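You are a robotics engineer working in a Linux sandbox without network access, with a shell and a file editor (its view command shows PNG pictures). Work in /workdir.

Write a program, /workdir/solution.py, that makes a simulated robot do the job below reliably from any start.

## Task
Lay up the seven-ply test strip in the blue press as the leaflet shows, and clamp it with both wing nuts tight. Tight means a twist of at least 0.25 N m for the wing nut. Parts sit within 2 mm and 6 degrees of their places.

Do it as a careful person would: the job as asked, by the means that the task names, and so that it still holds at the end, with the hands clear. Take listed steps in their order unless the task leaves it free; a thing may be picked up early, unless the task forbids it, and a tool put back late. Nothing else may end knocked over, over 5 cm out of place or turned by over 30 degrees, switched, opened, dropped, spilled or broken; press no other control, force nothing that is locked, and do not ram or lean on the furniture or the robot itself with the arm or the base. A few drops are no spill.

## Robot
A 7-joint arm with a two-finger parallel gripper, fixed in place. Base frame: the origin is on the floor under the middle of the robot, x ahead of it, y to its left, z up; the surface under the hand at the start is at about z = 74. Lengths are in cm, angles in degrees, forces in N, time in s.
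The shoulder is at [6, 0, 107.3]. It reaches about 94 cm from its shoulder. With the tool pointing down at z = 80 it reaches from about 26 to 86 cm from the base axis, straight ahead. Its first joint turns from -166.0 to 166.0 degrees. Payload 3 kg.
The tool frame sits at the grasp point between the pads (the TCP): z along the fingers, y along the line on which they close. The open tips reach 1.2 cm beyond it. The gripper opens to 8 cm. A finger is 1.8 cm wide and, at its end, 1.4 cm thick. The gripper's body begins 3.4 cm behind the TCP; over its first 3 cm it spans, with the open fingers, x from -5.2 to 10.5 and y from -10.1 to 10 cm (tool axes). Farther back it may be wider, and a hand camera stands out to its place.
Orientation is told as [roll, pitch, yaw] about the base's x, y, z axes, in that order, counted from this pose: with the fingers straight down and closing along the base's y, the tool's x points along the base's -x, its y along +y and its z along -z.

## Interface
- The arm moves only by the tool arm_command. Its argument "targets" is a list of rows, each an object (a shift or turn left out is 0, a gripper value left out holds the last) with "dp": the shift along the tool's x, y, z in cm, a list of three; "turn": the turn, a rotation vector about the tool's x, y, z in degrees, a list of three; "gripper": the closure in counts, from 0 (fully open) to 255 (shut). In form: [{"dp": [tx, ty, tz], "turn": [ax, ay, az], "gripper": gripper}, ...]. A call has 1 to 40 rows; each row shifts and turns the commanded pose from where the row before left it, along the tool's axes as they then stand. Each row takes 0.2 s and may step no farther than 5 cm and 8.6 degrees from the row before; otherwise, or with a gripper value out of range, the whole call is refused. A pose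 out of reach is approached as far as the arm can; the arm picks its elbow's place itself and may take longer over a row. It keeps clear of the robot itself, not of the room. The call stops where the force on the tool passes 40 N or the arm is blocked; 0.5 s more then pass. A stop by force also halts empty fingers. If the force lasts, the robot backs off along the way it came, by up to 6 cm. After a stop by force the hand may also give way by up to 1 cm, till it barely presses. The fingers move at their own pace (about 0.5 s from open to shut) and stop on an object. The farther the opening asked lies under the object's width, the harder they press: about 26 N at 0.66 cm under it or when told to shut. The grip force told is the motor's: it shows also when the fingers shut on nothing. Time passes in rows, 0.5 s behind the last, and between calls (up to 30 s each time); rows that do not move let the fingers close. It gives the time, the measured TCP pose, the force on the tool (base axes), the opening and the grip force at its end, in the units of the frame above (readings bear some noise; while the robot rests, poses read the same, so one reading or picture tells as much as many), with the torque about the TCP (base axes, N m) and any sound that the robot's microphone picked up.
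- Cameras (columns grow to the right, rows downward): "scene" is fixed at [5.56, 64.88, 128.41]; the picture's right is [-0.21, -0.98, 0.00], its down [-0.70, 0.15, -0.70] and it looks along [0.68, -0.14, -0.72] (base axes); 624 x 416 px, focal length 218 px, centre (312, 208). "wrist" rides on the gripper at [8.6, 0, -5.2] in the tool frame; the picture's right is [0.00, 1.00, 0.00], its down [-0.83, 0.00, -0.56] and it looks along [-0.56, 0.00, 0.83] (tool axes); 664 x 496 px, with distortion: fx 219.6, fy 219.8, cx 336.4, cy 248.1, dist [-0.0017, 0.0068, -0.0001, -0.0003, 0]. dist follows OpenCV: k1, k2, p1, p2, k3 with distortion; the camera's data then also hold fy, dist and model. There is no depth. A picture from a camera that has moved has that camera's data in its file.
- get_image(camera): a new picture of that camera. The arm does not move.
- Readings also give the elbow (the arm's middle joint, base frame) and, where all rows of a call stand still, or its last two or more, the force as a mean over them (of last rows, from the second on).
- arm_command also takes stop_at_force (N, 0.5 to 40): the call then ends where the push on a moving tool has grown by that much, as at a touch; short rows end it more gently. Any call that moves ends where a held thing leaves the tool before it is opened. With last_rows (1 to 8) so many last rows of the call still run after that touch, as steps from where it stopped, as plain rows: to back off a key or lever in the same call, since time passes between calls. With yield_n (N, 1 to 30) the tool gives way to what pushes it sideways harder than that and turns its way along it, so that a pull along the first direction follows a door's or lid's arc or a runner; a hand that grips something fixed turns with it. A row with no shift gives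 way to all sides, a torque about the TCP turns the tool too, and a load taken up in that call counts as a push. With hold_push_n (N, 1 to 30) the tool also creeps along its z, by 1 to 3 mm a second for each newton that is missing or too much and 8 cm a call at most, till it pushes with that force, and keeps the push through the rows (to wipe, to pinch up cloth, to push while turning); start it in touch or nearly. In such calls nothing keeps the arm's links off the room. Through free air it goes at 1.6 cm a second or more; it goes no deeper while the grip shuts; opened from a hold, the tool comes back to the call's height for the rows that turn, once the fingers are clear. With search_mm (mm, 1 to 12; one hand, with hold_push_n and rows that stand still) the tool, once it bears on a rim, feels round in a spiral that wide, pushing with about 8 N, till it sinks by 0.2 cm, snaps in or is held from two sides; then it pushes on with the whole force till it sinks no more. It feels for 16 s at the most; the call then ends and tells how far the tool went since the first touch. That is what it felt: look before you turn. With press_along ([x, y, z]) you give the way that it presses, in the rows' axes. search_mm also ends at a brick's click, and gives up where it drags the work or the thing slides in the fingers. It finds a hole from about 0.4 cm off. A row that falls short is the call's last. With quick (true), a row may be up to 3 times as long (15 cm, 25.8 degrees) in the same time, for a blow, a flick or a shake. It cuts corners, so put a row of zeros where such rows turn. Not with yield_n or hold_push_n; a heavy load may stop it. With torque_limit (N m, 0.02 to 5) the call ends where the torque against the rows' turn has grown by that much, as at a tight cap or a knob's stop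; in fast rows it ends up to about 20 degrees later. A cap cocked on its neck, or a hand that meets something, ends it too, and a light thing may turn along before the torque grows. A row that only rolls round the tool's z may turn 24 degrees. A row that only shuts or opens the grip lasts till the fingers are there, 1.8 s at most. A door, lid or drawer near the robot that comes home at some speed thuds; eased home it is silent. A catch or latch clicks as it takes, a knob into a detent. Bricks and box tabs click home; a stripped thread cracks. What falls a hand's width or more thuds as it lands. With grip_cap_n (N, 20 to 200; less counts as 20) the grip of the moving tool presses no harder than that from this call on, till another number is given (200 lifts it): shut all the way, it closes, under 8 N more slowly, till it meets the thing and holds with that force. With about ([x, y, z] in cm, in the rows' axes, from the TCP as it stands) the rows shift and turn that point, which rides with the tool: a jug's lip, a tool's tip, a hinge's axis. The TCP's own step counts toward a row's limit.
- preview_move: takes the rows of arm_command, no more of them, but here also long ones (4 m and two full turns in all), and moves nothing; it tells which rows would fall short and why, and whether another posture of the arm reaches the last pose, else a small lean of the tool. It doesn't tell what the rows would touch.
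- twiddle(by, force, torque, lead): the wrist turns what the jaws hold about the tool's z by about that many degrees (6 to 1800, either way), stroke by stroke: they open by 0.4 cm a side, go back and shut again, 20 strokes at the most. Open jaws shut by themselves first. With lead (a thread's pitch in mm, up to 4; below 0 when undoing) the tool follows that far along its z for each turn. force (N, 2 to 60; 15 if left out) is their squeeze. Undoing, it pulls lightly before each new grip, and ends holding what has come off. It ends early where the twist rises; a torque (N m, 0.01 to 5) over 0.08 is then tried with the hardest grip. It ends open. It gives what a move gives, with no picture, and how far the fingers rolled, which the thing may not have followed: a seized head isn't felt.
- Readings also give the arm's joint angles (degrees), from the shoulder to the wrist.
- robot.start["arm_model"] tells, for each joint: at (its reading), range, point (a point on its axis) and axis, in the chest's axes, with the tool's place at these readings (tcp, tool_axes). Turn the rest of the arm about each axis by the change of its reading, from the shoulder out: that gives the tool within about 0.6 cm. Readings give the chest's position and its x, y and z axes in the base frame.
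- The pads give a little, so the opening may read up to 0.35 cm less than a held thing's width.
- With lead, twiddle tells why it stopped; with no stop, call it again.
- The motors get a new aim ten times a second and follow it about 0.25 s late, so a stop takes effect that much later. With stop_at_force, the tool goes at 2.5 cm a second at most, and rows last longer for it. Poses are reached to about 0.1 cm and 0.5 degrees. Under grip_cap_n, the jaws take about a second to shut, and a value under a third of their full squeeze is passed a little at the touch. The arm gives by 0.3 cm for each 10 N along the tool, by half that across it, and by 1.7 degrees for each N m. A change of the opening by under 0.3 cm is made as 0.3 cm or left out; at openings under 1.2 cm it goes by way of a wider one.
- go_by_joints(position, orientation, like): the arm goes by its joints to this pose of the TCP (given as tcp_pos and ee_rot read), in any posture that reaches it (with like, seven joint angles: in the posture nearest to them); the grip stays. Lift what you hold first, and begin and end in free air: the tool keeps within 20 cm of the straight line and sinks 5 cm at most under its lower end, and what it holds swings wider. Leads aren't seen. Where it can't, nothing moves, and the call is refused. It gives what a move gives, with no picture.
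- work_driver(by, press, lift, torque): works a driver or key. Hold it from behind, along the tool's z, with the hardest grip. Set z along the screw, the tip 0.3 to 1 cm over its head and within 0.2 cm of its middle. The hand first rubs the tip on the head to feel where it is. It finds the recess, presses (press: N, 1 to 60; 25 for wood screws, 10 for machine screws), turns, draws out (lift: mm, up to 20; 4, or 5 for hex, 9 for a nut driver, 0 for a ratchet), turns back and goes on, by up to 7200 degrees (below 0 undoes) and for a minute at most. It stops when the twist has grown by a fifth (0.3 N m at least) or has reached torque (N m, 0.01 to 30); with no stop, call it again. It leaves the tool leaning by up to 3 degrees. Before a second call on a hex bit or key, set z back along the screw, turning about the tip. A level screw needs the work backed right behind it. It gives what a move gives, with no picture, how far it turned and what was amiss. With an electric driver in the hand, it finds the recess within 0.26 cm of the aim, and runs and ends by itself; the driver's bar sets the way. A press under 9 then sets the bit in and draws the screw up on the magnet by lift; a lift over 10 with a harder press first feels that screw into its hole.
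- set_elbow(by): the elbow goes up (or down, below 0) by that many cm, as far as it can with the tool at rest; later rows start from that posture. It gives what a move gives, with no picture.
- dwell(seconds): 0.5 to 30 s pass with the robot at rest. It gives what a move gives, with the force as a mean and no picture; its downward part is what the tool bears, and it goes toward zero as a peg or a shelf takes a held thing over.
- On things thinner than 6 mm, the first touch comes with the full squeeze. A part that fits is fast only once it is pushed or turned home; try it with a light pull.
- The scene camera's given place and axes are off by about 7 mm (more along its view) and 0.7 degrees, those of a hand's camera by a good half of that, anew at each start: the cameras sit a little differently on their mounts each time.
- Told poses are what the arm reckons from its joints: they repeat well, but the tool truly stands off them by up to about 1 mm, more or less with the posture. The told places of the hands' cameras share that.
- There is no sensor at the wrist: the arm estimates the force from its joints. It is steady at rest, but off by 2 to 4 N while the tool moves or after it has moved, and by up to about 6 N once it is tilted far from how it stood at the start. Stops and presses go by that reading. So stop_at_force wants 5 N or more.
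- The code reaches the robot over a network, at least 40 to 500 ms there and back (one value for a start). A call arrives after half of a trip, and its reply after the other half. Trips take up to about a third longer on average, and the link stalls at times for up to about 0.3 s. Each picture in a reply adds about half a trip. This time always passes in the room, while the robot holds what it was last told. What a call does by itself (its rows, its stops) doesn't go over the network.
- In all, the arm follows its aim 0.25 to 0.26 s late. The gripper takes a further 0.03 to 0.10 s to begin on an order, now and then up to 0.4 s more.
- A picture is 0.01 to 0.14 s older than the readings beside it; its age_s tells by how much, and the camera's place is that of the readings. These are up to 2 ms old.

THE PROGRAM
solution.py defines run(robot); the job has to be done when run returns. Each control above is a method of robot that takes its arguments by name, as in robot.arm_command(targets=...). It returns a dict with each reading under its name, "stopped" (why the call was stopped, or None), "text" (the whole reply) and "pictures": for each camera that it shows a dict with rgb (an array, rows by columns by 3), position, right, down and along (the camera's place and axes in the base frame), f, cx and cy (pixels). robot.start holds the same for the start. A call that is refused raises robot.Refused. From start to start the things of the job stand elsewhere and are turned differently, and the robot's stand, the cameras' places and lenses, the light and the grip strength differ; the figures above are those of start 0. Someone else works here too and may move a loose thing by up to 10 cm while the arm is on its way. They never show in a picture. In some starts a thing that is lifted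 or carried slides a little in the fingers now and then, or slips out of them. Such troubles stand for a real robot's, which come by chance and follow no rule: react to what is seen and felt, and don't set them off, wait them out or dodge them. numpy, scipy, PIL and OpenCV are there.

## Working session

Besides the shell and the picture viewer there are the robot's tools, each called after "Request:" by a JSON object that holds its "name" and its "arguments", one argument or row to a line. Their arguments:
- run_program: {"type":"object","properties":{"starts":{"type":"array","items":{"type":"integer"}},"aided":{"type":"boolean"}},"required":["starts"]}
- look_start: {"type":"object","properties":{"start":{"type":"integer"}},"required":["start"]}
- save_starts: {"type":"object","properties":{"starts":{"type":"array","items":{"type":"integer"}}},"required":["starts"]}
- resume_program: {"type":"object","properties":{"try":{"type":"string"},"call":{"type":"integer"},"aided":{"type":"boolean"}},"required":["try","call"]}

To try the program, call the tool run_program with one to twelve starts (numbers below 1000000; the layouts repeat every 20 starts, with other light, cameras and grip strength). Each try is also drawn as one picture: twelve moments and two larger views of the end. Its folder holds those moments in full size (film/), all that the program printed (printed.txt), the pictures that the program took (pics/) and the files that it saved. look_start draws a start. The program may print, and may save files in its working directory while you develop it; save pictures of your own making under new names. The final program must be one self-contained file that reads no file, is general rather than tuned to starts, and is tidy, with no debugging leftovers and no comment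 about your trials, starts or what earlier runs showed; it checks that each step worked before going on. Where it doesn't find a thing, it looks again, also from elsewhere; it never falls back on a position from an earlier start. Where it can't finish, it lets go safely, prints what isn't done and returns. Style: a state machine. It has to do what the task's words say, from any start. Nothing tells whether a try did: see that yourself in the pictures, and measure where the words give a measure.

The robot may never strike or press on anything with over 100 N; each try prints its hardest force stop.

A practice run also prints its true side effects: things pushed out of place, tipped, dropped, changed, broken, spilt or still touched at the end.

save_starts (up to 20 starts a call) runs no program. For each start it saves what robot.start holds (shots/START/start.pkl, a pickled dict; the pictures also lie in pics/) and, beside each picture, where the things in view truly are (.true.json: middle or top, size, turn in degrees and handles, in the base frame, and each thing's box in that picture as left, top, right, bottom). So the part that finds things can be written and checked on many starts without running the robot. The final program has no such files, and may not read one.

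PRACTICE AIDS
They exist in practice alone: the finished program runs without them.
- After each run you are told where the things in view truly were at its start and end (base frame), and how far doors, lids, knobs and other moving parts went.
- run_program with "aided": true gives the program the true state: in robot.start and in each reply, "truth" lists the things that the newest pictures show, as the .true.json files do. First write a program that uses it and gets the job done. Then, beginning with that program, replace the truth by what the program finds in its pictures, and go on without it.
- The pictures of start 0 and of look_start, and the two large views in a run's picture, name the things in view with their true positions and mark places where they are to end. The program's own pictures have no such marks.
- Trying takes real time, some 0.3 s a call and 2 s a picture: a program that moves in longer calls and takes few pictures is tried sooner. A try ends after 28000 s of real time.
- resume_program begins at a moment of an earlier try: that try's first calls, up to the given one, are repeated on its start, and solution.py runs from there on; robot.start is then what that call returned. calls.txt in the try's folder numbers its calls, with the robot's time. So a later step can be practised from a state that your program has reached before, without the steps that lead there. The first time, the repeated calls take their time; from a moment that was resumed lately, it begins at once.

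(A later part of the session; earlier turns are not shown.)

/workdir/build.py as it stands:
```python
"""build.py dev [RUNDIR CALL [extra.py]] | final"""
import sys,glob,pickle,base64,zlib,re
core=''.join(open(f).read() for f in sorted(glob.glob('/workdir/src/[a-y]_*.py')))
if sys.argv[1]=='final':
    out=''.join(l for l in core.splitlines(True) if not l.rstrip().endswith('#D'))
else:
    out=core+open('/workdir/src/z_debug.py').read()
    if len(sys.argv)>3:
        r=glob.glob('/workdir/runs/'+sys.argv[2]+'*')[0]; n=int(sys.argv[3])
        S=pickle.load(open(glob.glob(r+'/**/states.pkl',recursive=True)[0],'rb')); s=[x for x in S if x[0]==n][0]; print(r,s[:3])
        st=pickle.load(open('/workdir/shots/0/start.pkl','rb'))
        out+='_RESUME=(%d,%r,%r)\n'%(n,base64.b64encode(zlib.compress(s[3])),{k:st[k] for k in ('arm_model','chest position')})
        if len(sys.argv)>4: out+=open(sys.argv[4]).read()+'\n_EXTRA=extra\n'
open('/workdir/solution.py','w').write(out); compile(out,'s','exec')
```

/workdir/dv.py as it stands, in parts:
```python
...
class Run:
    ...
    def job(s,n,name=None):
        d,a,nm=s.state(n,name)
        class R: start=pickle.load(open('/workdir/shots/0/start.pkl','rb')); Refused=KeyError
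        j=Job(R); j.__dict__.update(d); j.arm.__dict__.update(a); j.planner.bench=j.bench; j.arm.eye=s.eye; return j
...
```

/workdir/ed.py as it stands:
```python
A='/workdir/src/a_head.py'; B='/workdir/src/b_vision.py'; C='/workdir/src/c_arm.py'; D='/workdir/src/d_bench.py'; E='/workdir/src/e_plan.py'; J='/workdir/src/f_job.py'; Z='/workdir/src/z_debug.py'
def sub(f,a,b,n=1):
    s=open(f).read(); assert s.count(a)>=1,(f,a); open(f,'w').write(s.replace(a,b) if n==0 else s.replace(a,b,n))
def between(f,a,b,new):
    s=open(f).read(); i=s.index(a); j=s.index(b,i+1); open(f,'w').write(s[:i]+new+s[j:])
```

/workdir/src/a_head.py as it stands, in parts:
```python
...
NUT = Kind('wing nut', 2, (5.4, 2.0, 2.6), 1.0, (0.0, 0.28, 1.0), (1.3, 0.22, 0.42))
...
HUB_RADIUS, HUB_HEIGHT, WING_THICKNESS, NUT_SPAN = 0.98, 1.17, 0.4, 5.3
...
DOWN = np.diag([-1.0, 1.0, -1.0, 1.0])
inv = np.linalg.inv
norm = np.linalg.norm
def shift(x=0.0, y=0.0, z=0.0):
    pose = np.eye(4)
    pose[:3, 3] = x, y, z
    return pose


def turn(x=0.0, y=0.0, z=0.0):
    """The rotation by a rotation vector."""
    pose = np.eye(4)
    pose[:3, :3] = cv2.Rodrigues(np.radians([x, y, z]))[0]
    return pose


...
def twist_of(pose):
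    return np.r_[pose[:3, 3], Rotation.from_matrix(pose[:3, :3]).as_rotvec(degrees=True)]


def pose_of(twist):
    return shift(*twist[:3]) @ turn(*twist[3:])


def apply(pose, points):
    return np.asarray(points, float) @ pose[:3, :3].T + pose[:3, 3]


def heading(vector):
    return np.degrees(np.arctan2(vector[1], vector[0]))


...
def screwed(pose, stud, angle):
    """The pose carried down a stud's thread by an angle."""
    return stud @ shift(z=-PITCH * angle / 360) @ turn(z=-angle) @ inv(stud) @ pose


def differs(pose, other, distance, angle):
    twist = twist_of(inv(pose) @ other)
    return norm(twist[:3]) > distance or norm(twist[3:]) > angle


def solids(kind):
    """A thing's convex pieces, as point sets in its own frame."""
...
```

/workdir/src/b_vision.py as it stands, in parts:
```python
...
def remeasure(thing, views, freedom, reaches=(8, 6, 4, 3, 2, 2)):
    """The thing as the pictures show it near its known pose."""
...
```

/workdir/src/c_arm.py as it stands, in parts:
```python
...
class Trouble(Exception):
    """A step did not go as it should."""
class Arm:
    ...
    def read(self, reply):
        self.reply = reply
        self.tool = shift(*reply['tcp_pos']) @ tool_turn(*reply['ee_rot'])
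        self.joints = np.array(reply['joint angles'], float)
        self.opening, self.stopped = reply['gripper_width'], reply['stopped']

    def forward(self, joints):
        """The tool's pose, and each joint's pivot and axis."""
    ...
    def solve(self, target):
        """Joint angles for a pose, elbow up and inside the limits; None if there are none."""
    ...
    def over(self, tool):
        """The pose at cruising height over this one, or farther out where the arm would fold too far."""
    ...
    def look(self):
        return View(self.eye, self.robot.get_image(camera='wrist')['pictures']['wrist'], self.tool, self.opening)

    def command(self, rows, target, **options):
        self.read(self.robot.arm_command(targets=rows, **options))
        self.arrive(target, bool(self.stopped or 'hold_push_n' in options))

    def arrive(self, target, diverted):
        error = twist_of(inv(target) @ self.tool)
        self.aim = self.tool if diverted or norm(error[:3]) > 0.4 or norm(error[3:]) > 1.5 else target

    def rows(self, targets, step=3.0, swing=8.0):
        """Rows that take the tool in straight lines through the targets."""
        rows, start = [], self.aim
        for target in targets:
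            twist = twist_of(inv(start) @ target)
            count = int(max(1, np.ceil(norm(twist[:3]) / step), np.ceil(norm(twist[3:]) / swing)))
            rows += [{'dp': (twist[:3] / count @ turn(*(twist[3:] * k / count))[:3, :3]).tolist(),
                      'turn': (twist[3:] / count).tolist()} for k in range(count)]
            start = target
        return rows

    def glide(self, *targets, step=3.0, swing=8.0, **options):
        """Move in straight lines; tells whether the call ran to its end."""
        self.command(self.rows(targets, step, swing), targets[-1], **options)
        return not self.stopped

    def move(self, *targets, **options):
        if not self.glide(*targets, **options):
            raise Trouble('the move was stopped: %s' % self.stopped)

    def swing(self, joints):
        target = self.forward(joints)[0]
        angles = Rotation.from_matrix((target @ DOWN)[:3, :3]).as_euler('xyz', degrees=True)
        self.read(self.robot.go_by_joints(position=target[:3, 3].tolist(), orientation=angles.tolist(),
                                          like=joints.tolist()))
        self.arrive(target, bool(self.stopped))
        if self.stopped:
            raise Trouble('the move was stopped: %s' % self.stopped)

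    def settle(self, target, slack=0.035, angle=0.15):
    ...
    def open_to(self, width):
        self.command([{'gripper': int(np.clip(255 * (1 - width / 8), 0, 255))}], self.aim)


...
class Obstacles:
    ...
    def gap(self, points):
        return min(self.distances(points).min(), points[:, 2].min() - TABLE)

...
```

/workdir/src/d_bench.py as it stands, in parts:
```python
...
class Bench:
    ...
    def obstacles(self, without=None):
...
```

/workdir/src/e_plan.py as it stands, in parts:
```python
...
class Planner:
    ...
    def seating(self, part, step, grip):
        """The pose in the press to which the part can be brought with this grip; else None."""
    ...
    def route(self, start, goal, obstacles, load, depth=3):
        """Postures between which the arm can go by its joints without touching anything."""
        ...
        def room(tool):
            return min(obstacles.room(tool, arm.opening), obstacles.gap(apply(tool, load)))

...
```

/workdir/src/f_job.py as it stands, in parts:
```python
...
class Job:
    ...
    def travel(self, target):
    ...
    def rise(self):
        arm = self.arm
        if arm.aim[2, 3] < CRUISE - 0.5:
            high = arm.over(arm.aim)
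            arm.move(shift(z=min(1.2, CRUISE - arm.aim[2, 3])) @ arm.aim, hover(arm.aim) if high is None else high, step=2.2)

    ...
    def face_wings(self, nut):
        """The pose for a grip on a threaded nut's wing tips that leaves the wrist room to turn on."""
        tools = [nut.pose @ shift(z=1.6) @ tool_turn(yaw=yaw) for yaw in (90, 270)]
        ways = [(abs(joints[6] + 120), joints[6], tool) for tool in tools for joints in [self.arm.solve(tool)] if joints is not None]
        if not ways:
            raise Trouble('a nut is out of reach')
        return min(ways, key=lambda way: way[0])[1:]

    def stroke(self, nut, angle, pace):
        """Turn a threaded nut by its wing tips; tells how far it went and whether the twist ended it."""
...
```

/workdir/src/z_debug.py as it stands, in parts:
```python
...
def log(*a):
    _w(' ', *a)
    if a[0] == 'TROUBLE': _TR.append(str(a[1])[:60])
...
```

View /workdir/runs/016_start6/film.png

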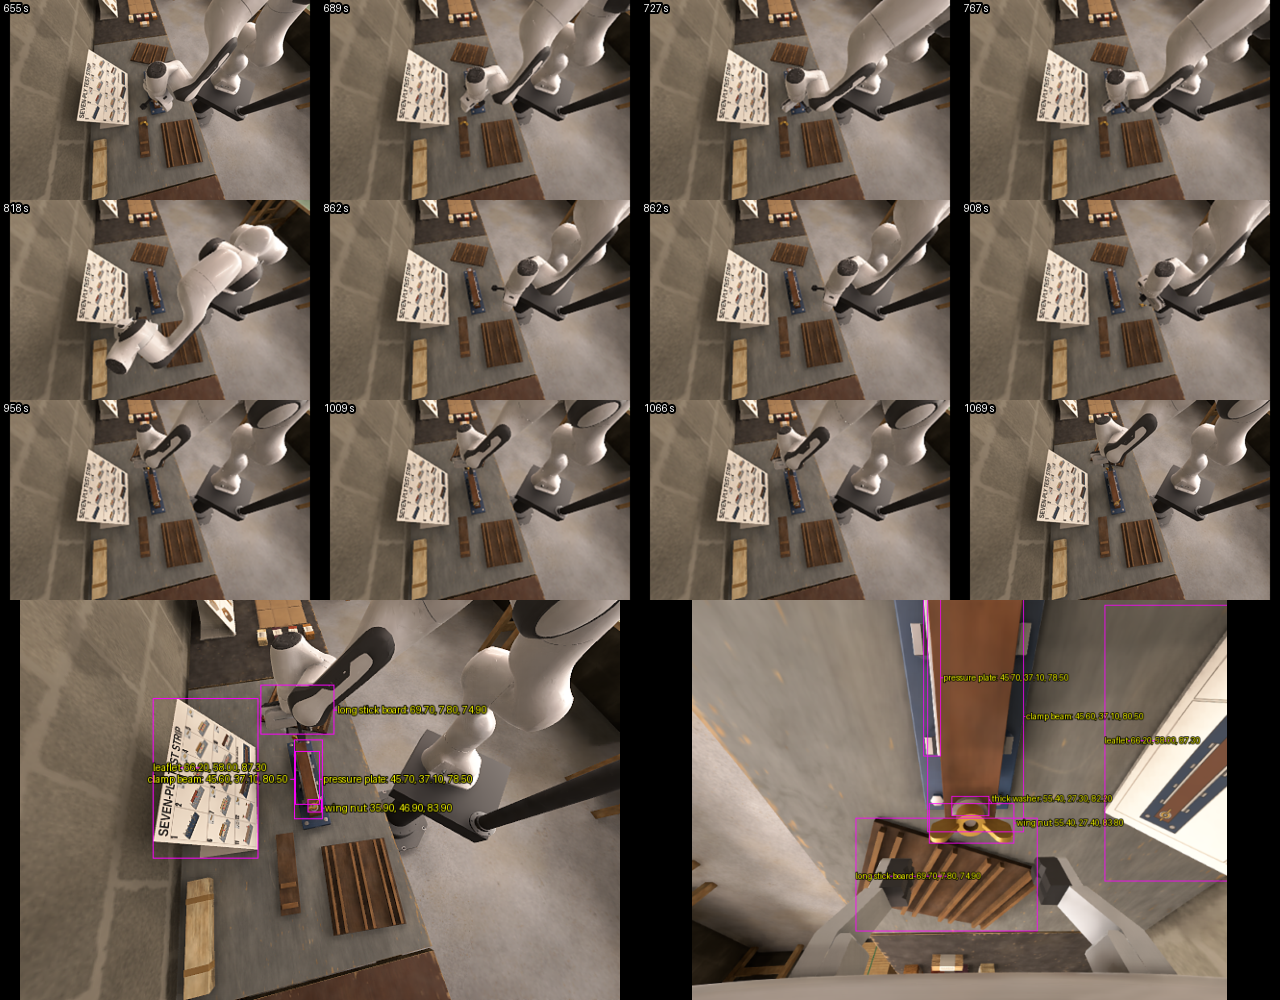

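```bash
cd /workdir && grep -n -A22 '^== start_thread' runs/016_start6/log.txt | cut -c1-200 | tail -30; cat ex5.py
```

```text
165-== recover [18 laid] after call 498 t=884 cpu=16
166-   #499 dwe t=886 p=[55.2, 27.51, 87.5] r=[0.4, -5.2, -45.4] F=[-0.7, 2.6, 0.5] T=[-0.23, -0.21, 0.0] w=5.33 g=38  mean force: [-0.76, 2.6, 0.47]
167-== carry [18 laid] after call 499 t=886 cpu=16
168-   #500 pic
169-   view 500 [-0.6993, 0.7116, 0.0686, 55.2, 0.7091, 0.7026, -0.0596, 27.51, -0.0906, 0.007, -0.9959, 87.5] 5.33
170-  in hand [ 0.09 -0.   -0.05 -0.19 -2.8   0.56] 0.85 
--
221:== start_thread [18 laid] after call 524 t=925 cpu=19
222-   #525 arm t=926 p=[55.39, 27.3, 85.71] r=[0.7, -0.8, -135.7] F=[-0.8, 3.2, 1.5] T=[-0.3, -0.09, 0.06] w=5.33 g=38  joints allow a turn about the tool's z of: [350.0, -50.0]
223-   #526 arm t=929 p=[55.32, 27.32, 84.93] r=[0.5, -0.8, -135.7] F=[-1.9, 3.7, 2.7] T=[-0.26, -0.13, 0.18] w=5.33 g=37 STOP stopped in row 11: the force on the tool changed by as much as was asked;
224-  touch [ 0.06  0.02  0.71 -0.02 -0.28  0.15]
225-   #527 arm t=937 p=[55.38, 27.31, 84.8] r=[0.4, -1.0, -46.0] F=[-4.6, 5.1, 3.8] T=[0.03, -0.23, 0.02] w=5.33 g=38  joints allow a turn about the tool's z of: [80.0, -320.0]
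226-  first [ 0.06  0.07  0.58  0.44 -0.16 89.85]
227-   #528 arm t=940 p=[55.38, 27.31, 84.8] r=[0.4, -1.0, -46.0] F=[-3.1, 5.1, 1.4] T=[-0.07, -0.26, 0.02] w=5.33 g=38 STOP stopped in row 11: the force on the tool changed by as much as was asked; t
228-  pulled [ 0.06  0.07  0.58  0.44 -0.16 89.85]
229-   #529 arm t=941 p=[55.48, 27.2, 84.81] r=[0.4, -1.0, -46.0] F=[-1.7, 3.5, 1.9] T=[-0.21, -0.21, 0.06] w=6.62 g=0  mean force: [-1.93, 3.76, 1.7] | joints allow a turn about the tool's z of: [80.
230-== tick_off [18 laid] after call 529 t=941 cpu=19
231-== run_down [19 laid] after call 529 t=941 cpu=19
232-   #530 arm t=946 p=[55.51, 27.18, 84.94] r=[-0.3, 0.2, 135.3] F=[-1.2, 3.0, 0.4] T=[-0.03, -0.31, -0.21] w=6.62 g=0  joints allow a turn about the tool's z of: [260.0, -140.0]
233-   #531 arm t=948 p=[55.51, 27.21, 84.94] r=[-0.1, 0.1, 135.1] F=[1.8, 4.7, 0.2] T=[0.09, -0.32, -0.21] w=5.30 g=37  mean force: [0.73, 4.07, 0.34] | joints allow a turn about the tool's z of: [26
234-  wings 5.3 -108.5 -160.8999811655217
235-   #532 arm t=955 p=[55.18, 27.51, 84.86] r=[-0.1, 0.2, -45.0] F=[-7.7, 6.3, 0.2] T=[-0.1, -0.09, -0.04] w=5.30 g=38  joints allow a turn about the tool's z of: [80.0, -320.0]
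236-   #533 arm t=956 p=[55.18, 27.52, 84.85] r=[-0.1, 0.2, -45.1] F=[-0.7, 1.1, -0.2] T=[-0.05, -0.2, -0.07] w=6.60 g=0  mean force: [-0.89, 1.18, -0.06] | joints allow a turn about the tool's z of: 
237-  stroke 179.87537359491512 -0.04 -0.07 False 7.412551927668787
238-   #534 arm t=961 p=[55.48, 27.2, 84.91] r=[0.1, 0.2, 135.2] F=[-1.0, 2.3, 0.0] T=[-0.2, -0.22, -0.09] w=6.60 g=0  joints allow a turn about the tool's z of: [260.0, -140.0]
239-   #535 arm t=963 p=[55.5, 27.2, 84.91] r=[0.2, 0.2, 135.1] F=[-0.2, 2.2, 0.7] T=[-0.18, -0.18, -0.07] w=5.30 g=38  mean force: [-0.17, 2.29, 0.66] | joints allow a turn about the tool's z of: [26
240-  wings 5.3 -108.1 -160.72459811026926
241-   #536 arm t=968 p=[55.2, 27.51, 84.83] r=[0.1, 0.1, -45.0] F=[-5.2, 10.9, 1.9] T=[-0.37, -0.38, -0.06] w=5.30 g=38  joints allow a turn about the tool's z of: [80.0, -320.0]
242-   #537 arm t=970 p=[55.19, 27.52, 84.83] r=[0.1, 0.1, -45.1] F=[-1.9, 3.3, 1.9] T=[-0.32, -0.29, -0.04] w=6.60 g=0  mean force: [-1.95, 3.42, 1.83] | joints allow a turn about the tool's z of: [8
243-  stroke 180.0 -0.06 -0.04 False 7.337551927668784
def extra(job):
    arm=job.arm; P=job.bench.press.pose
    def where(tag): log(tag, twist_of(inv(P) @ arm.tool @ DOWN), 'q7', arm.joints[6])
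    job.over_stud(); where('above')
    arm.glide(shift(z=-1.6) @ arm.aim, step=0.1, stop_at_force=7); where('touch')
    S=P@shift(STUD_X)
    t0=arm.aim
    def spun(t,a,dz=0): return S@shift(z=dz)@turn(z=-a)@inv(S)@t
    arm.glide(*[spun(t0,a) for a in np.arange(7.5,271,7.5)], hold_push_n=5); where('first')
    arm.open_to(6.6); job.holding=False
    yaw=heading((inv(S)@arm.tool)[:3,1])-90
    z=7.45+1.6
    arm.command([{'turn':[0,0,-22.5]}]*8, arm.aim@turn(z=-180))
    arm.move(S@shift(z=z)@tool_turn(yaw=yaw+180)); where('back')
    for k in range(3):
        arm.read(job.robot.twiddle(by=1080,force=30,torque=0.5,lead=1.25)); arm.aim=arm.tool; where('twiddled')
        v=arm.look()
    job.rise(); arm.look()
```

```bash
cd /workdir && cat > ex6.py <<'EOF'
def extra(job):
    arm=job.arm; P=job.bench.press.pose
    R=job.robot
    def z(tag): log(tag, arm.tool[:3,3])
    arm.move(shift(z=2)@arm.aim); z('start')
    for d,n in ((0.004,40),(0.014,30),(0.006,40),(0.026,20)):
        arm.read(R.arm_command(targets=[{'dp':[0,0,-d]}]*n)); z('rows %s'%(d*n))
    arm.read(R.arm_command(targets=[{'dp':[0,0,-0.02],'turn':[0,0,-3]}]*20)); z('turn .4')
    arm.read(R.arm_command(targets=[{'dp':[0,0,-0.004],'turn':[0,0,-3]}]*40)); z('turn .16')
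    arm.aim=arm.tool
    nuts=job.bench.laid[-2:]
    for visit in range(8):
        nut=nuts[1-visit%2]
        wrist,tool=job.face_wings(nut)
        job.travel(arm.over(tool))
        arm.open_to(NUT_SPAN+1.3)
        arm.move(tool)
        arm.open_to(0)
        arm.read(R.dwell(seconds=0.5)); t0=arm.reply['wrist_torque'][2]
        out=[]
        for k in range(1,11):
            ok=arm.glide(screwed(tool,nut.pose,15*k),swing=3,torque_limit=0.9)
            turned=(heading(tool[:3,0])-heading(arm.tool[:3,0])+90)%360-90
            out.append((round(turned),round(arm.reply['wrist_torque'][2]-t0,2),arm.opening))
            if not ok or abs(arm.reply['wrist_torque'][2]-t0)>0.5+0.15*visit: break
        tz=arm.reply['wrist_torque'][2]
        nut.pose=screwed(nut.pose,nut.pose,turned)
        arm.open_to(NUT_SPAN+1.3)
        log('visit',visit,out,'t0',t0,'before',tz,'after',arm.reply['wrist_torque'][2],arm.stopped)
        job.rise()
        o=R.get_image(camera='wrist')
        log('truth',[t for t in o.get('truth',[]) if 'nut' in str(t)[:40] and 'board' not in str(t)[:40]])
EOF
python build.py dev 016_start6 567 ex6.py
```

```text
/workdir/runs/016_start6 (567, 'choose', 19)
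```

Request:
{"name": "resume_program", "arguments": {
  "try": "016_start6",
  "call": 567,
  "aided": true
}}

```text
start 6: the program ran to its end; ended at 1343 s after 150 calls; force stops 0; side effects: none; picture: runs/017_start6/film.png
truly, at the start (base frame, cm): face veneer middle [58.2, 3.5, 75.9], turned -71.0 degrees; crossband middle [-1.4, 59.3, 76.0], turned -52.0 degrees; crossband middle [4.7, 52.4, 76.0], turned -49.0 degrees; crossband middle [10.7, 45.4, 76.0], turned -50.0 degrees; core veneer middle [65.9, 6.4, 75.9], turned -69.0 degrees; crossband middle [4.9, 64.7, 76.0], turned -47.0 degrees; crossband middle [10.9, 57.8, 76.0], turned -49.0 degrees; crossband middle [17.0, 50.8, 76.0], turned -49.0 degrees; core veneer middle [81.3, 12.0, 75.9], turned -70.0 degrees; crossband middle [11.2, 70.2, 76.0], turned -52.0 degrees; crossband middle [17.2, 63.2, 76.0], turned -51.0 degrees; crossband middle [23.2, 56.3, 76.0], turned -47.0 degrees; face veneer middle [73.5, 9.4, 75.9], turned -70.0 degrees; pressure plate middle [27.8, 27.4, 74.5], turned -48.0 degrees; clamp beam middle [39.9, 27.4, 75.5], turned -40.0 degrees; thick washer middle [25.8, 74.9, 75.8], turned -48.0 degrees
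truly, at the end (base frame, cm): face veneer middle [45.6, 37.1, 75.9], turned -45.0 degrees; crossband middle [45.6, 37.1, 76.9], turned -45.0 degrees; crossband middle [45.5, 37.2, 76.3], turned -45.0 degrees; crossband middle [40.6, 42.1, 76.3], turned -45.0 degrees; core veneer middle [45.6, 37.1, 76.6], turned -45.0 degrees; crossband middle [40.6, 42.2, 77.6], turned -45.0 degrees; crossband middle [40.6, 42.1, 76.9], turned -45.0 degrees; core veneer middle [45.6, 37.1, 77.2], turned -45.0 degrees; crossband middle [50.6, 32.1, 77.6], turned -45.0 degrees; crossband middle [45.6, 37.2, 77.6], turned -45.0 degrees; crossband middle [50.6, 32.1, 76.9], turned 135.0 degrees; face veneer middle [45.6, 37.1, 77.9], turned -45.0 degrees; pressure plate middle [45.7, 37.1, 78.5], turned -45.0 degrees; clamp beam middle [45.7, 37.1, 80.5], turned -45.0 degrees; thick washer middle [55.4, 27.3, 82.2], turned -93.0 degrees; thick washer middle [35.9, 46.8, 82.2], turned 24.0 degrees
laid 19 t 1343.0 []
```

```bash
cd /workdir && grep -E '^  (start|rows|turn|visit|truth)' runs/017_start6/log.txt | cut -c1-700; grep -E 'sound|crack' runs/017_start6/log.txt | head; cat runs/017_start6/printed.txt | cut -c1-300; sed -n '/#528/p' runs/016_start6/log.txt
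```

```text
  start [55.29 27.32 90.01]
  rows 0.16 [55.33 27.3  90.01]
  rows 0.42 [55.36 27.34 90.37]
  rows 0.24 [55.36 27.31 90.75]
  rows 0.52 [55.34 27.33 91.42]
  turn .4 [55.37 27.34 91.82]
  turn .16 [55.36 27.39 91.77]
  visit 0 [(15, -0.04, 5.33), (30, 0.06, 5.33), (45, -0.02, 5.33), (60, 0.03, 5.33), (75, -0.03, 5.33), (90, -0.07, 5.33), (105, -0.26, 5.33), (120, -0.07, 5.33), (135, -0.01, 5.33), (150, 0.09, 5.33)] t0 0.0 before 0.09 after 0.02 None
  truth [{'name': 'wing nut', 'centre': [55.4, 27.4, 83.8], 'size': [5.4, 2.0, 2.6], 'yaw': 76.0, 'tilt': 0, 'foot_top_z': [82.5, 85.1]}]
  visit 1 [(15, 0.07, 5.33), (30, -0.05, 5.33), (45, -0.07, 5.33), (60, -0.09, 5.33), (75, 0.05, 5.33), (90, 0.02, 5.33), (105, 0.15, 5.33), (120, -0.09, 5.33), (135, 0.14, 5.33), (150, 0.14, 5.33)] t0 0.04 before 0.18 after 0.06 None
  truth [{'name': 'wing nut', 'centre': [55.4, 27.4, 83.8], 'size': [5.4, 2.0, 2.6], 'yaw': 76.0, 'tilt': 0, 'foot_top_z': [82.5, 85.1]}]
  visit 2 [(15, 0.04, 5.33), (30, 0.23, 5.33), (45, 0.36, 5.33), (60, 0.3, 5.33), (75, -0.02, 5.33), (90, 0.18, 5.33), (105, 0.11, 5.33), (120, -0.13, 5.33), (135, -0.04, 5.33), (150, 0.07, 5.33)] t0 -0.06 before 0.01 after -0.02 None
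  truth [{'name': 'wing nut', 'centre': [55.4, 27.4, 83.8], 'size': [5.4, 2.0, 2.6], 'yaw': -74.0, 'tilt': 0, 'foot_top_z': [82.5, 85.1]}]
  visit 3 [(15, 0.07, 5.33), (30, 0.1, 5.33), (45, -0.02, 5.33), (60, 0.06, 5.33), (75, -0.04, 5.33), (90, -0.04, 5.33), (105, 0.04, 5.33), (120, 0.07, 5.33), (135, 0.11, 5.33), (150, 0.02, 5.33)] t0 0.03 before 0.05 after 0.05 None
  truth []
  visit 4 [(15, 0.1, 5.33), (30, 0.08, 5.33), (45, -0.07, 5.33), (60, -0.01, 5.33), (75, -0.03, 5.33), (90, 0.1, 5.33), (105, 0.11, 5.33), (120, -0.07, 5.33), (135, -0.03, 5.33), (150, 0.11, 5.33)] t0 0.05 before 0.16 after -0.08 None
  truth []
  visit 5 [(15, 0.17, 5.33), (30, 0.27, 5.33), (44, 0.28, 5.33), (59, 0.45, 5.33), (74, 0.48, 5.33), (89, 0.31, 5.33), (104, 0.36, 5.33), (119, 0.18, 5.33), (134, 0.75, 5.3), (150, 0.28, 5.16)] t0 -0.01 before 0.27 after 0.15 None
  truth [{'name': 'wing nut', 'centre': [55.4, 27.4, 83.7], 'size': [5.4, 2.0, 2.6], 'yaw': 136.0, 'tilt': 0, 'foot_top_z': [82.4, 85.0]}]
  visit 6 [(14, 0.15, 5.33), (29, 0.52, 5.33), (44, 0.24, 5.33), (59, 0.48, 5.3), (75, -0.35, 5.04), (81, -0.59, 1.94)] t0 0.29 before -0.3 after 0.0 None
  truth [{'name': 'wing nut', 'centre': [55.4, 27.4, 83.7], 'size': [5.4, 2.0, 2.6], 'yaw': 108.0, 'tilt': 0, 'foot_top_z': [82.4, 85.0]}, {'name': 'wing nut', 'centre': [35.9, 46.9, 83.7], 'size': [5.4, 2.0, 2.6], 'yaw': 3.0, 'tilt': 0, 'foot_top_z': [82.4, 85.0]}]
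  visit 7 [(11, 0.05, 1.92)] t0 0.1 before 0.15 after 0.06 None
  truth []
laid 19 t 1343.0 []
   #528 arm t=940 p=[55.38, 27.31, 84.8] r=[0.4, -1.0, -46.0] F=[-3.1, 5.1, 1.4] T=[-0.07, -0.26, 0.02] w=5.33 g=38 STOP stopped in row 11: the force on the tool changed by as much as was asked; the commanded pose now lies on the row's line, as far along as the tool got joints allow a turn about the tool's z of: [80.0, -320.0] | stopped in row 11: the force on the tool changed by as much as was asked; the commanded pose now lies on the row's line, as far along as the tool got
```

```bash
cd /workdir && python - <<'EOF'
from ed import *
between(C,"    def rows(self","    def glide(",'''    def rows(self, targets, step=3.0, swing=8.0):
        """Rows that take the tool in straight lines through the targets; each makes good the rounding of the last."""
        rows, start, pose = [], self.aim, self.aim
        for target in targets:
            twist = twist_of(inv(start) @ target)
            count = int(max(1, np.ceil(norm(twist[:3]) / step), np.ceil(norm(twist[3:]) / swing - 0.01)))
            for k in range(1, count + 1):
                row = twist_of(inv(pose) @ start @ pose_of(twist * k / count))
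                row = np.r_[row[:3].round(2), row[3:].round(1)]
                rows.append({'dp': row[:3].tolist(), 'turn': row[3:].tolist()})
                pose = pose @ pose_of(row)
            start = target
        return rows

''')
between(C,"    def command(self","    def rows(",'''    def command(self, rows, target, **options):
        self.read(self.robot.arm_command(targets=rows, **options))
        self.aim = self.tool if self.stopped or 'hold_push_n' in options else target

    def check_arrival(self):
        """After a move through free air, go on from where the tool is if that is not where it was sent."""
        if differs(self.aim, self.tool, 0.2, 1.2):
            self.aim = self.tool
        if self.stopped:
            raise Trouble('the move was stopped: %s' % self.stopped)

''')
between(C,"    def move(self","    def swing(",'''    def move(self, *targets, **options):
        self.glide(*targets, **options)
        self.check_arrival()

''')
sub(C,'''        self.arrive(target, bool(self.stopped))
        if self.stopped:
            raise Trouble('the move was stopped: %s' % self.stopped)
''','''        self.aim = target
        self.check_arrival()
''')
EOF
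grep -ho ' g=[0-9]*' runs/012_start*/log.txt runs/011*/log.txt | sort | uniq -c | sort -k1 -n -r | head -12
cat > ex6.py <<'EOF'
def extra(job):
    arm=job.arm; P=job.bench.press.pose
    R=job.robot
    arm.move(shift(z=2)@arm.aim)
    for d,n in ((0.04,40),(0.14,30),(0.4,20),(1.4,10)):
        y0=arm.reply['ee_rot'][2]
        arm.read(R.arm_command(targets=[{'turn':[0,0,-d]}]*n)); log('rows',d*n,arm.reply['ee_rot'][2]-y0)
    arm.aim=arm.tool
    nuts=job.bench.laid[-2:]
    def truth(nut):
        o=R.get_image(camera='wrist')
        return [(t['yaw'],t['centre'][2]) for t in o.get('truth',[]) if t['name']=='wing nut' and norm(np.array(t['centre'][:2])-nut.pose[:2,3])<2]
    for visit in range(5):
        nut=nuts[1-visit%2]
        wrist,tool=job.face_wings(nut)
        job.travel(arm.over(tool))
        arm.open_to(NUT_SPAN+1.3)
        job.stroke(nut,150,6)
        job.rise()
    for visit,top in enumerate((0.6,0.6,0.6,0.6,1.2,1.2,2.5,2.5)):
        nut=nuts[visit%2]
        wrist,tool=job.face_wings(nut)
        tool=screwed(tool,nut.pose,-60 if wrist>-140 else 120)
        job.travel(arm.over(tool))
        arm.open_to(3.2)
        log('truth0',truth(nut),heading(nut.pose[:3,0]))
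        arm.move(tool)
        t0=arm.reply['wrist_torque'][2]
        out=[]
        for k in range(1,30):
            tg=screwed(tool,nut.pose,6*k)
            ok=arm.glide(tg,swing=3)
            lag=twist_of(inv(arm.tool)@tg)[5]
            out.append('%d:%.2f/%.1f/%.2f/%.0f'%(6*k,arm.reply['wrist_torque'][2]-t0,lag,arm.opening,arm.reply['grasp_force']))
            if not ok or abs(lag)>1.7*top+0.2: break
        tz=arm.reply['wrist_torque'][2]
        nut.pose=screwed(nut.pose,nut.pose,6*k-23)
        arm.move(screwed(tool,nut.pose,6*k-15))
        log('visit',visit,' '.join(out),'t0',t0,'before',tz,'after',arm.reply['wrist_torque'][2],arm.stopped)
        job.rise()
        log('truth1',truth(nut),heading(nut.pose[:3,0]))
        seen=remeasure(nut,[arm.look()],(0.1,0.1,0.2,1,1,15)); log('seen',heading(seen.pose[:3,0]),seen.score)
        nut.pose=shift(*nut.pose[:3,3])@turn(z=heading(seen.pose[:3,0]))
EOF
python build.py dev 016_start6 567 ex6.py
```

```text
   1111  g=0
    272  g=30
    240  g=38
    225  g=37
    161  g=26
     36  g=25
     18  g=36
     16  g=29
      9  g=31
      5  g=39
      5  g=27
      4  g=24
/workdir/runs/016_start6 (567, 'choose', 19)
```

Request:
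{"name": "resume_program", "arguments": {
  "try": "016_start6",
  "call": 567,
  "aided": true
}}

```text
start 6: the program ran to its end; ended at 1359 s after 202 calls; force stops 0; side effects: none; picture: runs/018_start6/film.png
truly, at the start (base frame, cm): face veneer middle [58.2, 3.5, 75.9], turned -71.0 degrees; crossband middle [-1.4, 59.3, 76.0], turned -52.0 degrees; crossband middle [4.7, 52.4, 76.0], turned -49.0 degrees; crossband middle [10.7, 45.4, 76.0], turned -50.0 degrees; core veneer middle [65.9, 6.4, 75.9], turned -69.0 degrees; crossband middle [4.9, 64.7, 76.0], turned -47.0 degrees; crossband middle [10.9, 57.8, 76.0], turned -49.0 degrees; crossband middle [17.0, 50.8, 76.0], turned -49.0 degrees; core veneer middle [81.3, 12.0, 75.9], turned -70.0 degrees; crossband middle [11.2, 70.2, 76.0], turned -52.0 degrees; crossband middle [17.2, 63.2, 76.0], turned -51.0 degrees; crossband middle [23.2, 56.3, 76.0], turned -47.0 degrees; face veneer middle [73.5, 9.4, 75.9], turned -70.0 degrees; pressure plate middle [27.8, 27.4, 74.5], turned -48.0 degrees; clamp beam middle [39.9, 27.4, 75.5], turned -40.0 degrees; thick washer middle [25.8, 74.9, 75.8], turned -48.0 degrees
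truly, at the end (base frame, cm): pressure plate middle [45.7, 37.1, 78.5], turned -45.0 degrees; clamp beam middle [45.7, 37.1, 80.5], turned -45.0 degrees; thick washer middle [55.5, 27.3, 82.2], turned -94.0 degrees; thick washer middle [35.9, 46.8, 82.2], turned 24.0 degrees; wing nut middle [55.4, 27.4, 83.7], turned 8.0 degrees; wing nut middle [35.9, 46.9, 83.7], turned -2.0 degrees; long stick board middle [69.7, 7.8, 74.9], turned -70.0 degrees; leaflet middle [66.2, 58.0, 87.3], turned -49.0 degrees
laid 19 t 1358.4 []
```

```bash
cd /workdir && grep -E '^  (start|rows|turn|visit|truth|seen|stroke|wings)' runs/018_start6/log.txt | cut -c1-900; grep -E 'sound|crack' runs/018_start6/log.txt | head | cut -c1-300; tail -5 runs/018_start6/log.txt | cut -c1-300
```

```text
  rows 1.6 1.5
  rows 4.2 4.5
  rows 8.0 7.899999999999999
  rows 14.0 14.200000000000003
  wings 5.33 -105.5 -0.8245402794151033
  stroke 149.90000000000006 0.09 0.0 False 6.750343594335433
  wings 5.33 -107.3 -0.11473076466791099
  stroke 150.20000000000005 -0.07 -0.02 False 6.750052664947432
  wings 5.33 -136.8 0.17653326191017982
  stroke 150.2 -0.07 0.02 False 6.687760261002083
  wings 5.33 -136.5 -0.5136692033817383
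  stroke 149.99999999999994 0.12 0.09 False 6.687552664947418
  wings 5.33 -164.9 -1.123176513606694
  stroke 149.7 0.44 0.2 False 6.625385261002066
  truth0 [(134.0, 83.8)] 134.90000000000003
  visit 0 6:0.01/-0.3/3.22/0 12:-0.10/0.2/3.22/0 18:-0.10/0.2/3.22/0 24:-0.16/0.2/3.22/0 30:0.01/-0.0/3.24/1 36:0.01/0.3/3.26/2 42:0.02/0.4/3.26/2 48:-0.01/0.3/3.26/2 54:-0.08/0.3/3.26/2 60:0.07/0.5/3.26/1 66:0.05/0.4/3.26/2 72:0.10/0.8/3.29/3 78:0.01/0.7/3.31/3 84:0.08/0.7/3.31/4 90:-0.04/0.5/3.34/4 96:0.04/0.5/3.34/4 102:0.19/0.9/3.34/4 108:0.34/0.9/3.34/4 114:0.42/1.0/3.34/4 120:0.48/0.8/3.36/6 126:0.54/1.0/3.36/5 132:0.40/0.9/3.36/6 138:0.54/1.0/3.38/7 144:0.51/1.3/3.41/7 t0 0.1 before 0.61 after 0.02 None
  truth1 [(19.0, 83.7)] 13.900000000000015
  seen 19.249114887006268 0.7470350339994819
  truth0 [(136.0, 83.7)] -44.199999999999996
  visit 1 6:0.11/-0.2/3.22/0 12:0.19/0.2/3.22/0 18:0.22/0.1/3.22/0 24:0.31/0.0/3.24/0 30:0.78/0.9/3.31/3 36:0.68/1.0/3.31/3 42:0.73/1.2/3.31/3 48:0.99/1.2/3.31/3 54:0.68/1.1/3.31/3 60:0.64/1.2/3.31/4 66:0.78/1.4/3.34/5 t0 -0.22 before 0.56 after -0.06 None
  truth1 [] -87.19999999999999
  seen -82.4603708245385 0.8250236981038089
  truth0 [(19.0, 83.7)] 19.249114887006268
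  visit 2 6:0.20/-0.0/3.22/0 12:0.26/0.3/3.22/0 18:0.14/-0.1/3.22/0 24:0.16/0.1/3.22/0 30:0.79/1.3/3.31/3 t0 -0.14 before 0.65 after 0.08 None
  truth1 [(17.0, 83.7)] 12.249114887006264
  seen 15.303264211801967 0.7350287726445087
  truth0 [] -82.4603708245385
  visit 3 6:-0.11/-0.1/3.22/0 12:-0.17/0.2/3.22/0 18:0.01/0.1/3.22/0 24:0.16/0.1/3.24/0 30:0.80/1.4/3.31/4 t0 -0.06 before 0.74 after -0.3 None
  truth1 [] -89.4603708245385
  seen -85.00261210107826 0.8207099696461044
  truth0 [(17.0, 83.7)] 15.303264211801967
  visit 4 6:0.09/0.1/3.22/0 12:0.11/0.2/3.22/0 18:0.08/-0.1/3.22/0 24:0.26/0.3/3.29/2 30:0.93/1.5/3.31/4 36:0.86/1.5/3.34/4 42:0.95/1.3/3.34/4 48:1.90/3.1/3.43/7 t0 -0.16 before 1.74 after -0.02 None
  truth1 [(-2.0, 83.7)] -9.696735788198035
  seen -3.6579207971936873 0.7695790241252024
  truth0 [] -85.00261210107826
  visit 5 6:-0.03/0.0/3.22/0 12:-0.10/-0.2/3.22/0 18:-0.12/0.0/3.22/0 24:-0.29/0.0/3.24/0 30:0.61/1.4/3.34/4 36:0.60/1.5/3.34/3 42:0.85/1.4/3.34/5 48:0.80/1.7/3.34/5 54:0.95/1.9/3.34/4 60:0.73/1.7/3.36/5 66:0.88/1.8/3.36/5 72:0.96/1.7/3.36/5 78:0.91/1.8/3.36/6 84:0.83/2.2/3.38/6 90:0.80/2.1/3.41/8 96:0.85/2.2/3.43/8 102:1.05/2.1/3.46/9 108:1.02/2.2/3.48/9 114:0.97/2.3/3.48/10 t0 0.18 before 1.15 after -0.08 None
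  truth1 [(11.0, 83.7)] -176.00261210107828
  seen -168.46219691981779 0.6946036056755341
  truth0 [(-2.0, 83.7)] -3.6579207971936873
  visit 6 6:-0.12/0.1/3.22/0 12:-0.10/0.1/3.22/0 18:-0.06/-0.2/3.22/0 24:0.21/0.7/3.29/3 30:1.98/3.8/3.43/9 36:4.14/7.5/3.67/16 t0 0.08 before 4.22 after -0.05 None
  truth1 [(-2.0, 83.7)] -16.657920797193686
  seen -3.295320946946861 0.8033374996230608
  truth0 [(11.0, 83.7)] -168.46219691981779
  visit 7 6:0.01/0.1/3.24/0 12:0.06/0.2/3.24/0 18:0.05/-0.1/3.24/0 24:0.14/0.2/3.24/0 30:1.18/2.0/3.38/5 36:2.41/3.9/3.46/8 42:4.32/7.6/3.67/16 t0 -0.07 before 4.25 after 0.08 None
  truth1 [(8.0, 83.7)] 172.53780308018221
  seen -174.06473864868323 0.7847752016819485
   #768 pic
  truth1 [(8.0, 83.7)] 172.53780308018221
   #769 pic
   view 769 [0.6997, -0.7145, 0.0012, 55.35, -0.7145, -0.6997, 0.0012, 27.36, 0.0, -0.0017, -1.0, 87.6] 3.24
  seen -174.06473864868323 0.7847752016819485
```

```bash
cd /workdir && sed -n '120,222p' runs/016_start6/log.txt | grep -v '   view' | cut -c1-170
```

```text
   #478 go_ t=848 p=[21.43, 35.66, 86.51] r=[-0.2, 0.0, 66.8] F=[-0.9, 3.5, 0.7] T=[-0.23, -0.14, -0.18] w=7.99 g=0  
   #479 pic
  nut [ 21.22  35.66  73.93   0.02   2.5  100.98] tilt 2.1903765593689326 [21.25 35.7  75.13] 0.7636660492938387
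== choose [18 laid] after call 479 t=848 cpu=14
  grip wing nut 0.14 (array([  21.26,   35.71,   75.53,   -2.31,   -2.28, -168.98]), 6.699999999999999)
== approach [18 laid] after call 479 t=848 cpu=14
   #480 go_ t=854 p=[21.24, 35.7, 87.61] r=[1.5, -1.5, -169.0] F=[-1.1, 2.1, -0.2] T=[-0.19, -0.02, 0.0] w=7.99 g=0  
   #481 arm t=855 p=[21.24, 35.69, 87.61] r=[1.5, -1.5, -169.1] F=[-1.1, 2.0, -0.1] T=[-0.21, -0.04, 0.0] w=6.70 g=0  mean force: [-1.11, 2.02, -0.13] | joints allow a tu
   #482 pic
  locate [ 21.16  35.61  73.81   0.35   2.78 101.04] 0.6193578865225068 
   #483 arm t=856 p=[21.13, 35.56, 79.12] r=[0.0, 0.0, -169.0] F=[-1.4, 3.0, 1.0] T=[-0.36, -0.26, -0.23] w=6.70 g=0  joints allow a turn about the tool's z of: [290.0, -
   #484 pic
  locate [ 21.16  35.62  73.86   0.42   0.55 101.07] 0.7221862628537553 
== grasp [18 laid] after call 484 t=856 cpu=15
   #485 arm t=859 p=[21.15, 35.62, 75.59] r=[-0.1, 0.1, -169.0] F=[-1.3, 3.3, -0.5] T=[-0.29, -0.25, 0.01] w=6.70 g=0  joints allow a turn about the tool's z of: [290.0, 
   #486 arm t=860 p=[21.14, 35.61, 75.59] r=[-0.1, 0.1, -169.0] F=[-1.3, 3.3, -0.4] T=[-0.28, -0.27, 0.01] w=5.33 g=38  mean force: [-1.36, 3.33, -0.39] | joints allow a 
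   #487 arm t=862 p=[21.12, 35.51, 87.66] r=[0.0, 0.1, -169.0] F=[-1.5, 3.8, -0.7] T=[-0.29, -0.12, -0.04] w=5.33 g=38  joints allow a turn about the tool's z of: [240.0,
== carry [18 laid] after call 487 t=862 cpu=15
   #488 pic
  in hand [ 0.01 -0.02  0.07  0.08  0.3  -0.55] 0.87 
   #489 go_ t=866 p=[55.39, 27.31, 87.64] r=[0.1, -0.3, -136.0] F=[-1.2, 2.6, 0.2] T=[-0.34, -0.29, 0.07] w=5.33 g=38  
   #490 pic
  in hand [-0.14  0.03  0.13  0.44  4.7   0.19] 0.75 
== start_thread [18 laid] after call 490 t=866 cpu=15
   #491 arm t=867 p=[55.45, 27.4, 85.68] r=[0.5, -5.1, -135.5] F=[-0.3, 1.4, 3.3] T=[-0.09, -0.13, 0.05] w=5.33 g=38  joints allow a turn about the tool's z of: [350.0, -
   #492 arm t=868 p=[55.53, 27.44, 85.7] r=[0.4, -5.1, -135.5] F=[-1.2, 1.8, 0.3] T=[-0.18, -0.42, 0.15] w=5.33 g=38  joints allow a turn about the tool's z of: [350.0, -
   #493 arm t=870 p=[55.48, 27.46, 85.04] r=[0.4, -5.0, -135.5] F=[0.0, 1.6, 0.7] T=[-0.09, -0.12, 0.15] w=5.33 g=38 STOP stopped in row 10: the force on the tool changed
  touch [ 0.03 -0.    0.77  0.09 -0.02 -0.08]
   #494 arm t=878 p=[55.26, 27.42, 84.98] r=[0.5, -5.2, -45.6] F=[0.5, 2.6, 2.9] T=[-0.08, 0.06, -0.08] w=5.33 g=38  joints allow a turn about the tool's z of: [80.0, -32
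  first [ 0.03  0.06  0.71  0.17  0.3  89.83]
   #495 arm t=882 p=[55.24, 27.44, 85.57] r=[0.4, -5.2, -45.4] F=[-0.6, 1.7, -0.4] T=[-0.02, -0.16, -0.04] w=5.33 g=38  joints allow a turn about the tool's z of: [80.0, 
  TROUBLE the thread has not caught
== recover [18 laid] after call 495 t=882 cpu=15
   #496 dwe t=883 p=[55.24, 27.43, 85.56] r=[0.4, -5.2, -45.4] F=[-0.6, 1.6, -0.3] T=[-0.02, -0.17, -0.05] w=5.33 g=37  mean force: [-0.63, 1.65, -0.31]
   #497 arm t=884 p=[55.21, 27.49, 87.48] r=[0.4, -5.2, -45.4] F=[-1.8, 2.5, -0.3] T=[-0.21, -0.33, -0.05] w=5.33 g=38  joints allow a turn about the tool's z of: [80.0, 
== carry [18 laid] after call 497 t=884 cpu=15
   #498 pic
  in hand [ 0.01  0.06 -0.16  0.42 -2.25  1.11] 0.85 
  TROUBLE there is no clear way
== recover [18 laid] after call 498 t=884 cpu=16
   #499 dwe t=886 p=[55.2, 27.51, 87.5] r=[0.4, -5.2, -45.4] F=[-0.7, 2.6, 0.5] T=[-0.23, -0.21, 0.0] w=5.33 g=38  mean force: [-0.76, 2.6, 0.47]
== carry [18 laid] after call 499 t=886 cpu=16
   #500 pic
  in hand [ 0.09 -0.   -0.05 -0.19 -2.8   0.56] 0.85 
  TROUBLE there is no clear way
== recover [18 laid] after call 500 t=886 cpu=17
   #501 dwe t=888 p=[55.2, 27.51, 87.5] r=[0.4, -5.2, -45.4] F=[-0.8, 2.6, 0.5] T=[-0.25, -0.2, -0.01] w=5.33 g=38  mean force: [-0.77, 2.6, 0.49]
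== carry [18 laid] after call 501 t=888 cpu=17
   #502 pic
  in hand [ 0.05  0.01 -0.03  0.26 -1.08  0.71] 0.87 
   #503 go_ t=892 p=[21.59, 35.75, 87.65] r=[1.0, 1.2, 111.6] F=[1.0, 1.8, -0.4] T=[0.06, -0.08, -0.01] w=5.33 g=38  
   #504 pic
  in hand [ 0.06 -0.15  0.01 -2.27 -0.09 -1.67] 0.87 
== park [18 laid] after call 504 t=892 cpu=17
   #505 arm t=894 p=[21.46, 35.72, 77.65] r=[-1.4, 1.1, 110.2] F=[-0.6, 1.9, 0.8] T=[-0.18, -0.22, -0.13] w=5.33 g=38  joints allow a turn about the tool's z of: [210.0, 
   #506 arm t=896 p=[21.5, 35.75, 75.65] r=[-1.4, 1.2, 110.2] F=[-1.0, 1.0, 2.1] T=[-0.08, -0.17, -0.17] w=5.33 g=38 STOP stopped in row 5: the force on the tool changed 
   #507 arm t=897 p=[21.5, 35.75, 75.66] r=[-1.4, 1.1, 110.2] F=[-1.2, 1.3, 1.8] T=[-0.07, -0.17, -0.16] w=6.43 g=0  mean force: [-1.15, 1.23, 1.74] | joints allow a turn
   #508 arm t=899 p=[21.46, 35.65, 87.62] r=[-1.4, 1.1, 110.2] F=[-1.8, 3.5, -0.9] T=[-0.26, -0.32, -0.06] w=6.43 g=0  joints allow a turn about the tool's z of: [160.0, 
== choose [18 laid] after call 508 t=899 cpu=17
== examine [18 laid] after call 508 t=899 cpu=17
   #509 arm t=901 p=[21.46, 35.67, 87.59] r=[-1.4, 1.2, 110.2] F=[-1.8, 3.5, -1.0] T=[-0.25, -0.31, -0.03] w=7.99 g=0  mean force: [-1.76, 3.47, -0.95] | joints allow a t
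   #510 go_ t=905 p=[21.56, 35.71, 86.54] r=[0.1, -0.1, -23.5] F=[-2.1, 3.6, 0.9] T=[-0.35, -0.21, -0.06] w=7.99 g=0  
   #511 pic
   #512 go_ t=908 p=[21.63, 35.71, 86.52] r=[0.1, -0.2, 66.5] F=[0.0, 3.3, 0.5] T=[-0.17, -0.03, -0.22] w=7.99 g=0  
   #513 pic
  nut [21.63 35.75 73.94 -0.54  2.15 20.07] tilt 2.202929793085471 [21.67 35.77 75.14] 0.812219451357252
== choose [18 laid] after call 513 t=908 cpu=18
  grip wing nut 0.01 (array([ 21.69,  35.78,  75.54,   1.32,   2.22, 110.06]), 6.699999999999999)
== approach [18 laid] after call 513 t=908 cpu=18
   #514 go_ t=911 p=[21.68, 35.79, 87.61] r=[2.2, 0.4, 110.0] F=[-0.4, 2.2, -0.1] T=[-0.39, -0.14, -0.15] w=7.99 g=0  
   #515 arm t=912 p=[21.68, 35.79, 87.61] r=[2.2, 0.4, 109.9] F=[-0.3, 2.2, -0.1] T=[-0.38, -0.14, -0.15] w=6.70 g=0  mean force: [-0.4, 2.19, -0.11] | joints allow a tur
   #516 pic
  locate [21.57 35.78 73.89 -0.19  2.04 20.22] 0.8637404103024022 
   #517 arm t=914 p=[21.56, 35.82, 79.18] r=[-0.1, 0.1, 110.2] F=[-0.1, 2.3, 0.0] T=[-0.07, 0.07, -0.05] w=6.70 g=0  joints allow a turn about the tool's z of: [210.0, -2
   #518 pic
  locate [21.6  35.78 73.97  0.44  0.25 19.98] 0.8746901647056855 
== grasp [18 laid] after call 518 t=914 cpu=19
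   #519 arm t=916 p=[21.54, 35.8, 75.61] r=[-0.1, 0.1, 110.3] F=[-0.6, 2.6, 0.9] T=[-0.32, -0.27, -0.02] w=6.70 g=0  joints allow a turn about the tool's z of: [210.0, -2
   #520 arm t=918 p=[21.54, 35.79, 75.62] r=[-0.1, 0.1, 109.8] F=[0.5, 4.0, 0.5] T=[-0.42, -0.11, -0.07] w=5.33 g=37  mean force: [0.21, 3.71, 0.6] | joints allow a turn 
   #521 arm t=920 p=[21.55, 35.71, 87.63] r=[-0.1, 0.1, 109.8] F=[-1.5, 1.8, -0.7] T=[-0.06, -0.25, -0.08] w=5.33 g=38  joints allow a turn about the tool's z of: [160.0,
== carry [18 laid] after call 521 t=920 cpu=19
   #522 pic
  in hand [ 0.07 -0.07 -0.03 -1.23 -1.03  0.15] 0.86 
   #523 go_ t=925 p=[55.39, 27.21, 87.64] r=[-1.5, 1.2, -135.2] F=[-3.6, 1.6, -0.6] T=[-0.26, -0.42, 0.06] w=5.33 g=38  
   #524 pic
  in hand [-0.03  0.06  0.15  2.11  1.95 -0.85] 0.74 
== start_thread [18 laid] after call 524 t=925 cpu=19
   #525 arm t=926 p=[55.39, 27.3, 85.71] r=[0.7, -0.8, -135.7] F=[-0.8, 3.2, 1.5] T=[-0.3, -0.09, 0.06] w=5.33 g=38  joints allow a turn about the tool's z of: [350.0, -5
```

```bash
cd /workdir && cat > t5.py <<'EOF'
from dv import *
r=Run('016_start6'); j=r.job(497,'carry')
arm=j.arm
seat=j.planner.seating(j.part,j.step,j.grip); tg=arm.over(seat@j.grip.hold); goal=arm.solve(tg)
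print(arm.joints,goal,twist_of(tg@DOWN),twist_of(arm.tool@DOWN))
ob=j.bench.obstacles(j.part); load=apply(j.held,np.vstack(solids(NUT)))
for q in np.linspace(arm.joints,goal,12):
    t=arm.forward(q)[0]; print(t[:3,3],round(ob.room(t,arm.opening),2),round(ob.gap(apply(t,load)),2))
try: print(j.planner.route(arm.joints,goal,ob,load))
except Exception as e: print(e)
print(twist_of(inv(j.bench.press.pose)@j.bench.leaflet.pose))
EOF
python t5.py
```

```text
[ 76.9  27.6 -46.4 124.9  24.9  36.5  59.3] [  29.35   21.09    0.    120.33   -2.47   43.23 -193.39] [  55.49   27.44   87.6    -5.6    -2.87 -135.3 ] [ 55.21  27.49  87.48  -1.68  -5.08 -45.35]
[55.22 27.46 87.47] 3.49 2.26
[54.98 27.32 86.69] 2.58 1.42
[54.77 27.24 86.09] 2.15 0.77
[54.6  27.2  85.64] 2.07 0.29
[54.48 27.2  85.37] 1.63 0.02
[54.42 27.22 85.25] 1.08 -0.09
[54.42 27.27 85.28] 0.97 -0.03
[54.5  27.32 85.47] 1.32 0.18
[54.64 27.37 85.8 ] 1.76 0.54
[54.85 27.42 86.27] 2.31 1.02
[55.14 27.44 86.87] 2.92 1.64
[55.49 27.43 87.59] 3.57 2.38
there is no clear way
[  1.52 -19.78  -1.49  -0.01   0.15  -3.71]
```

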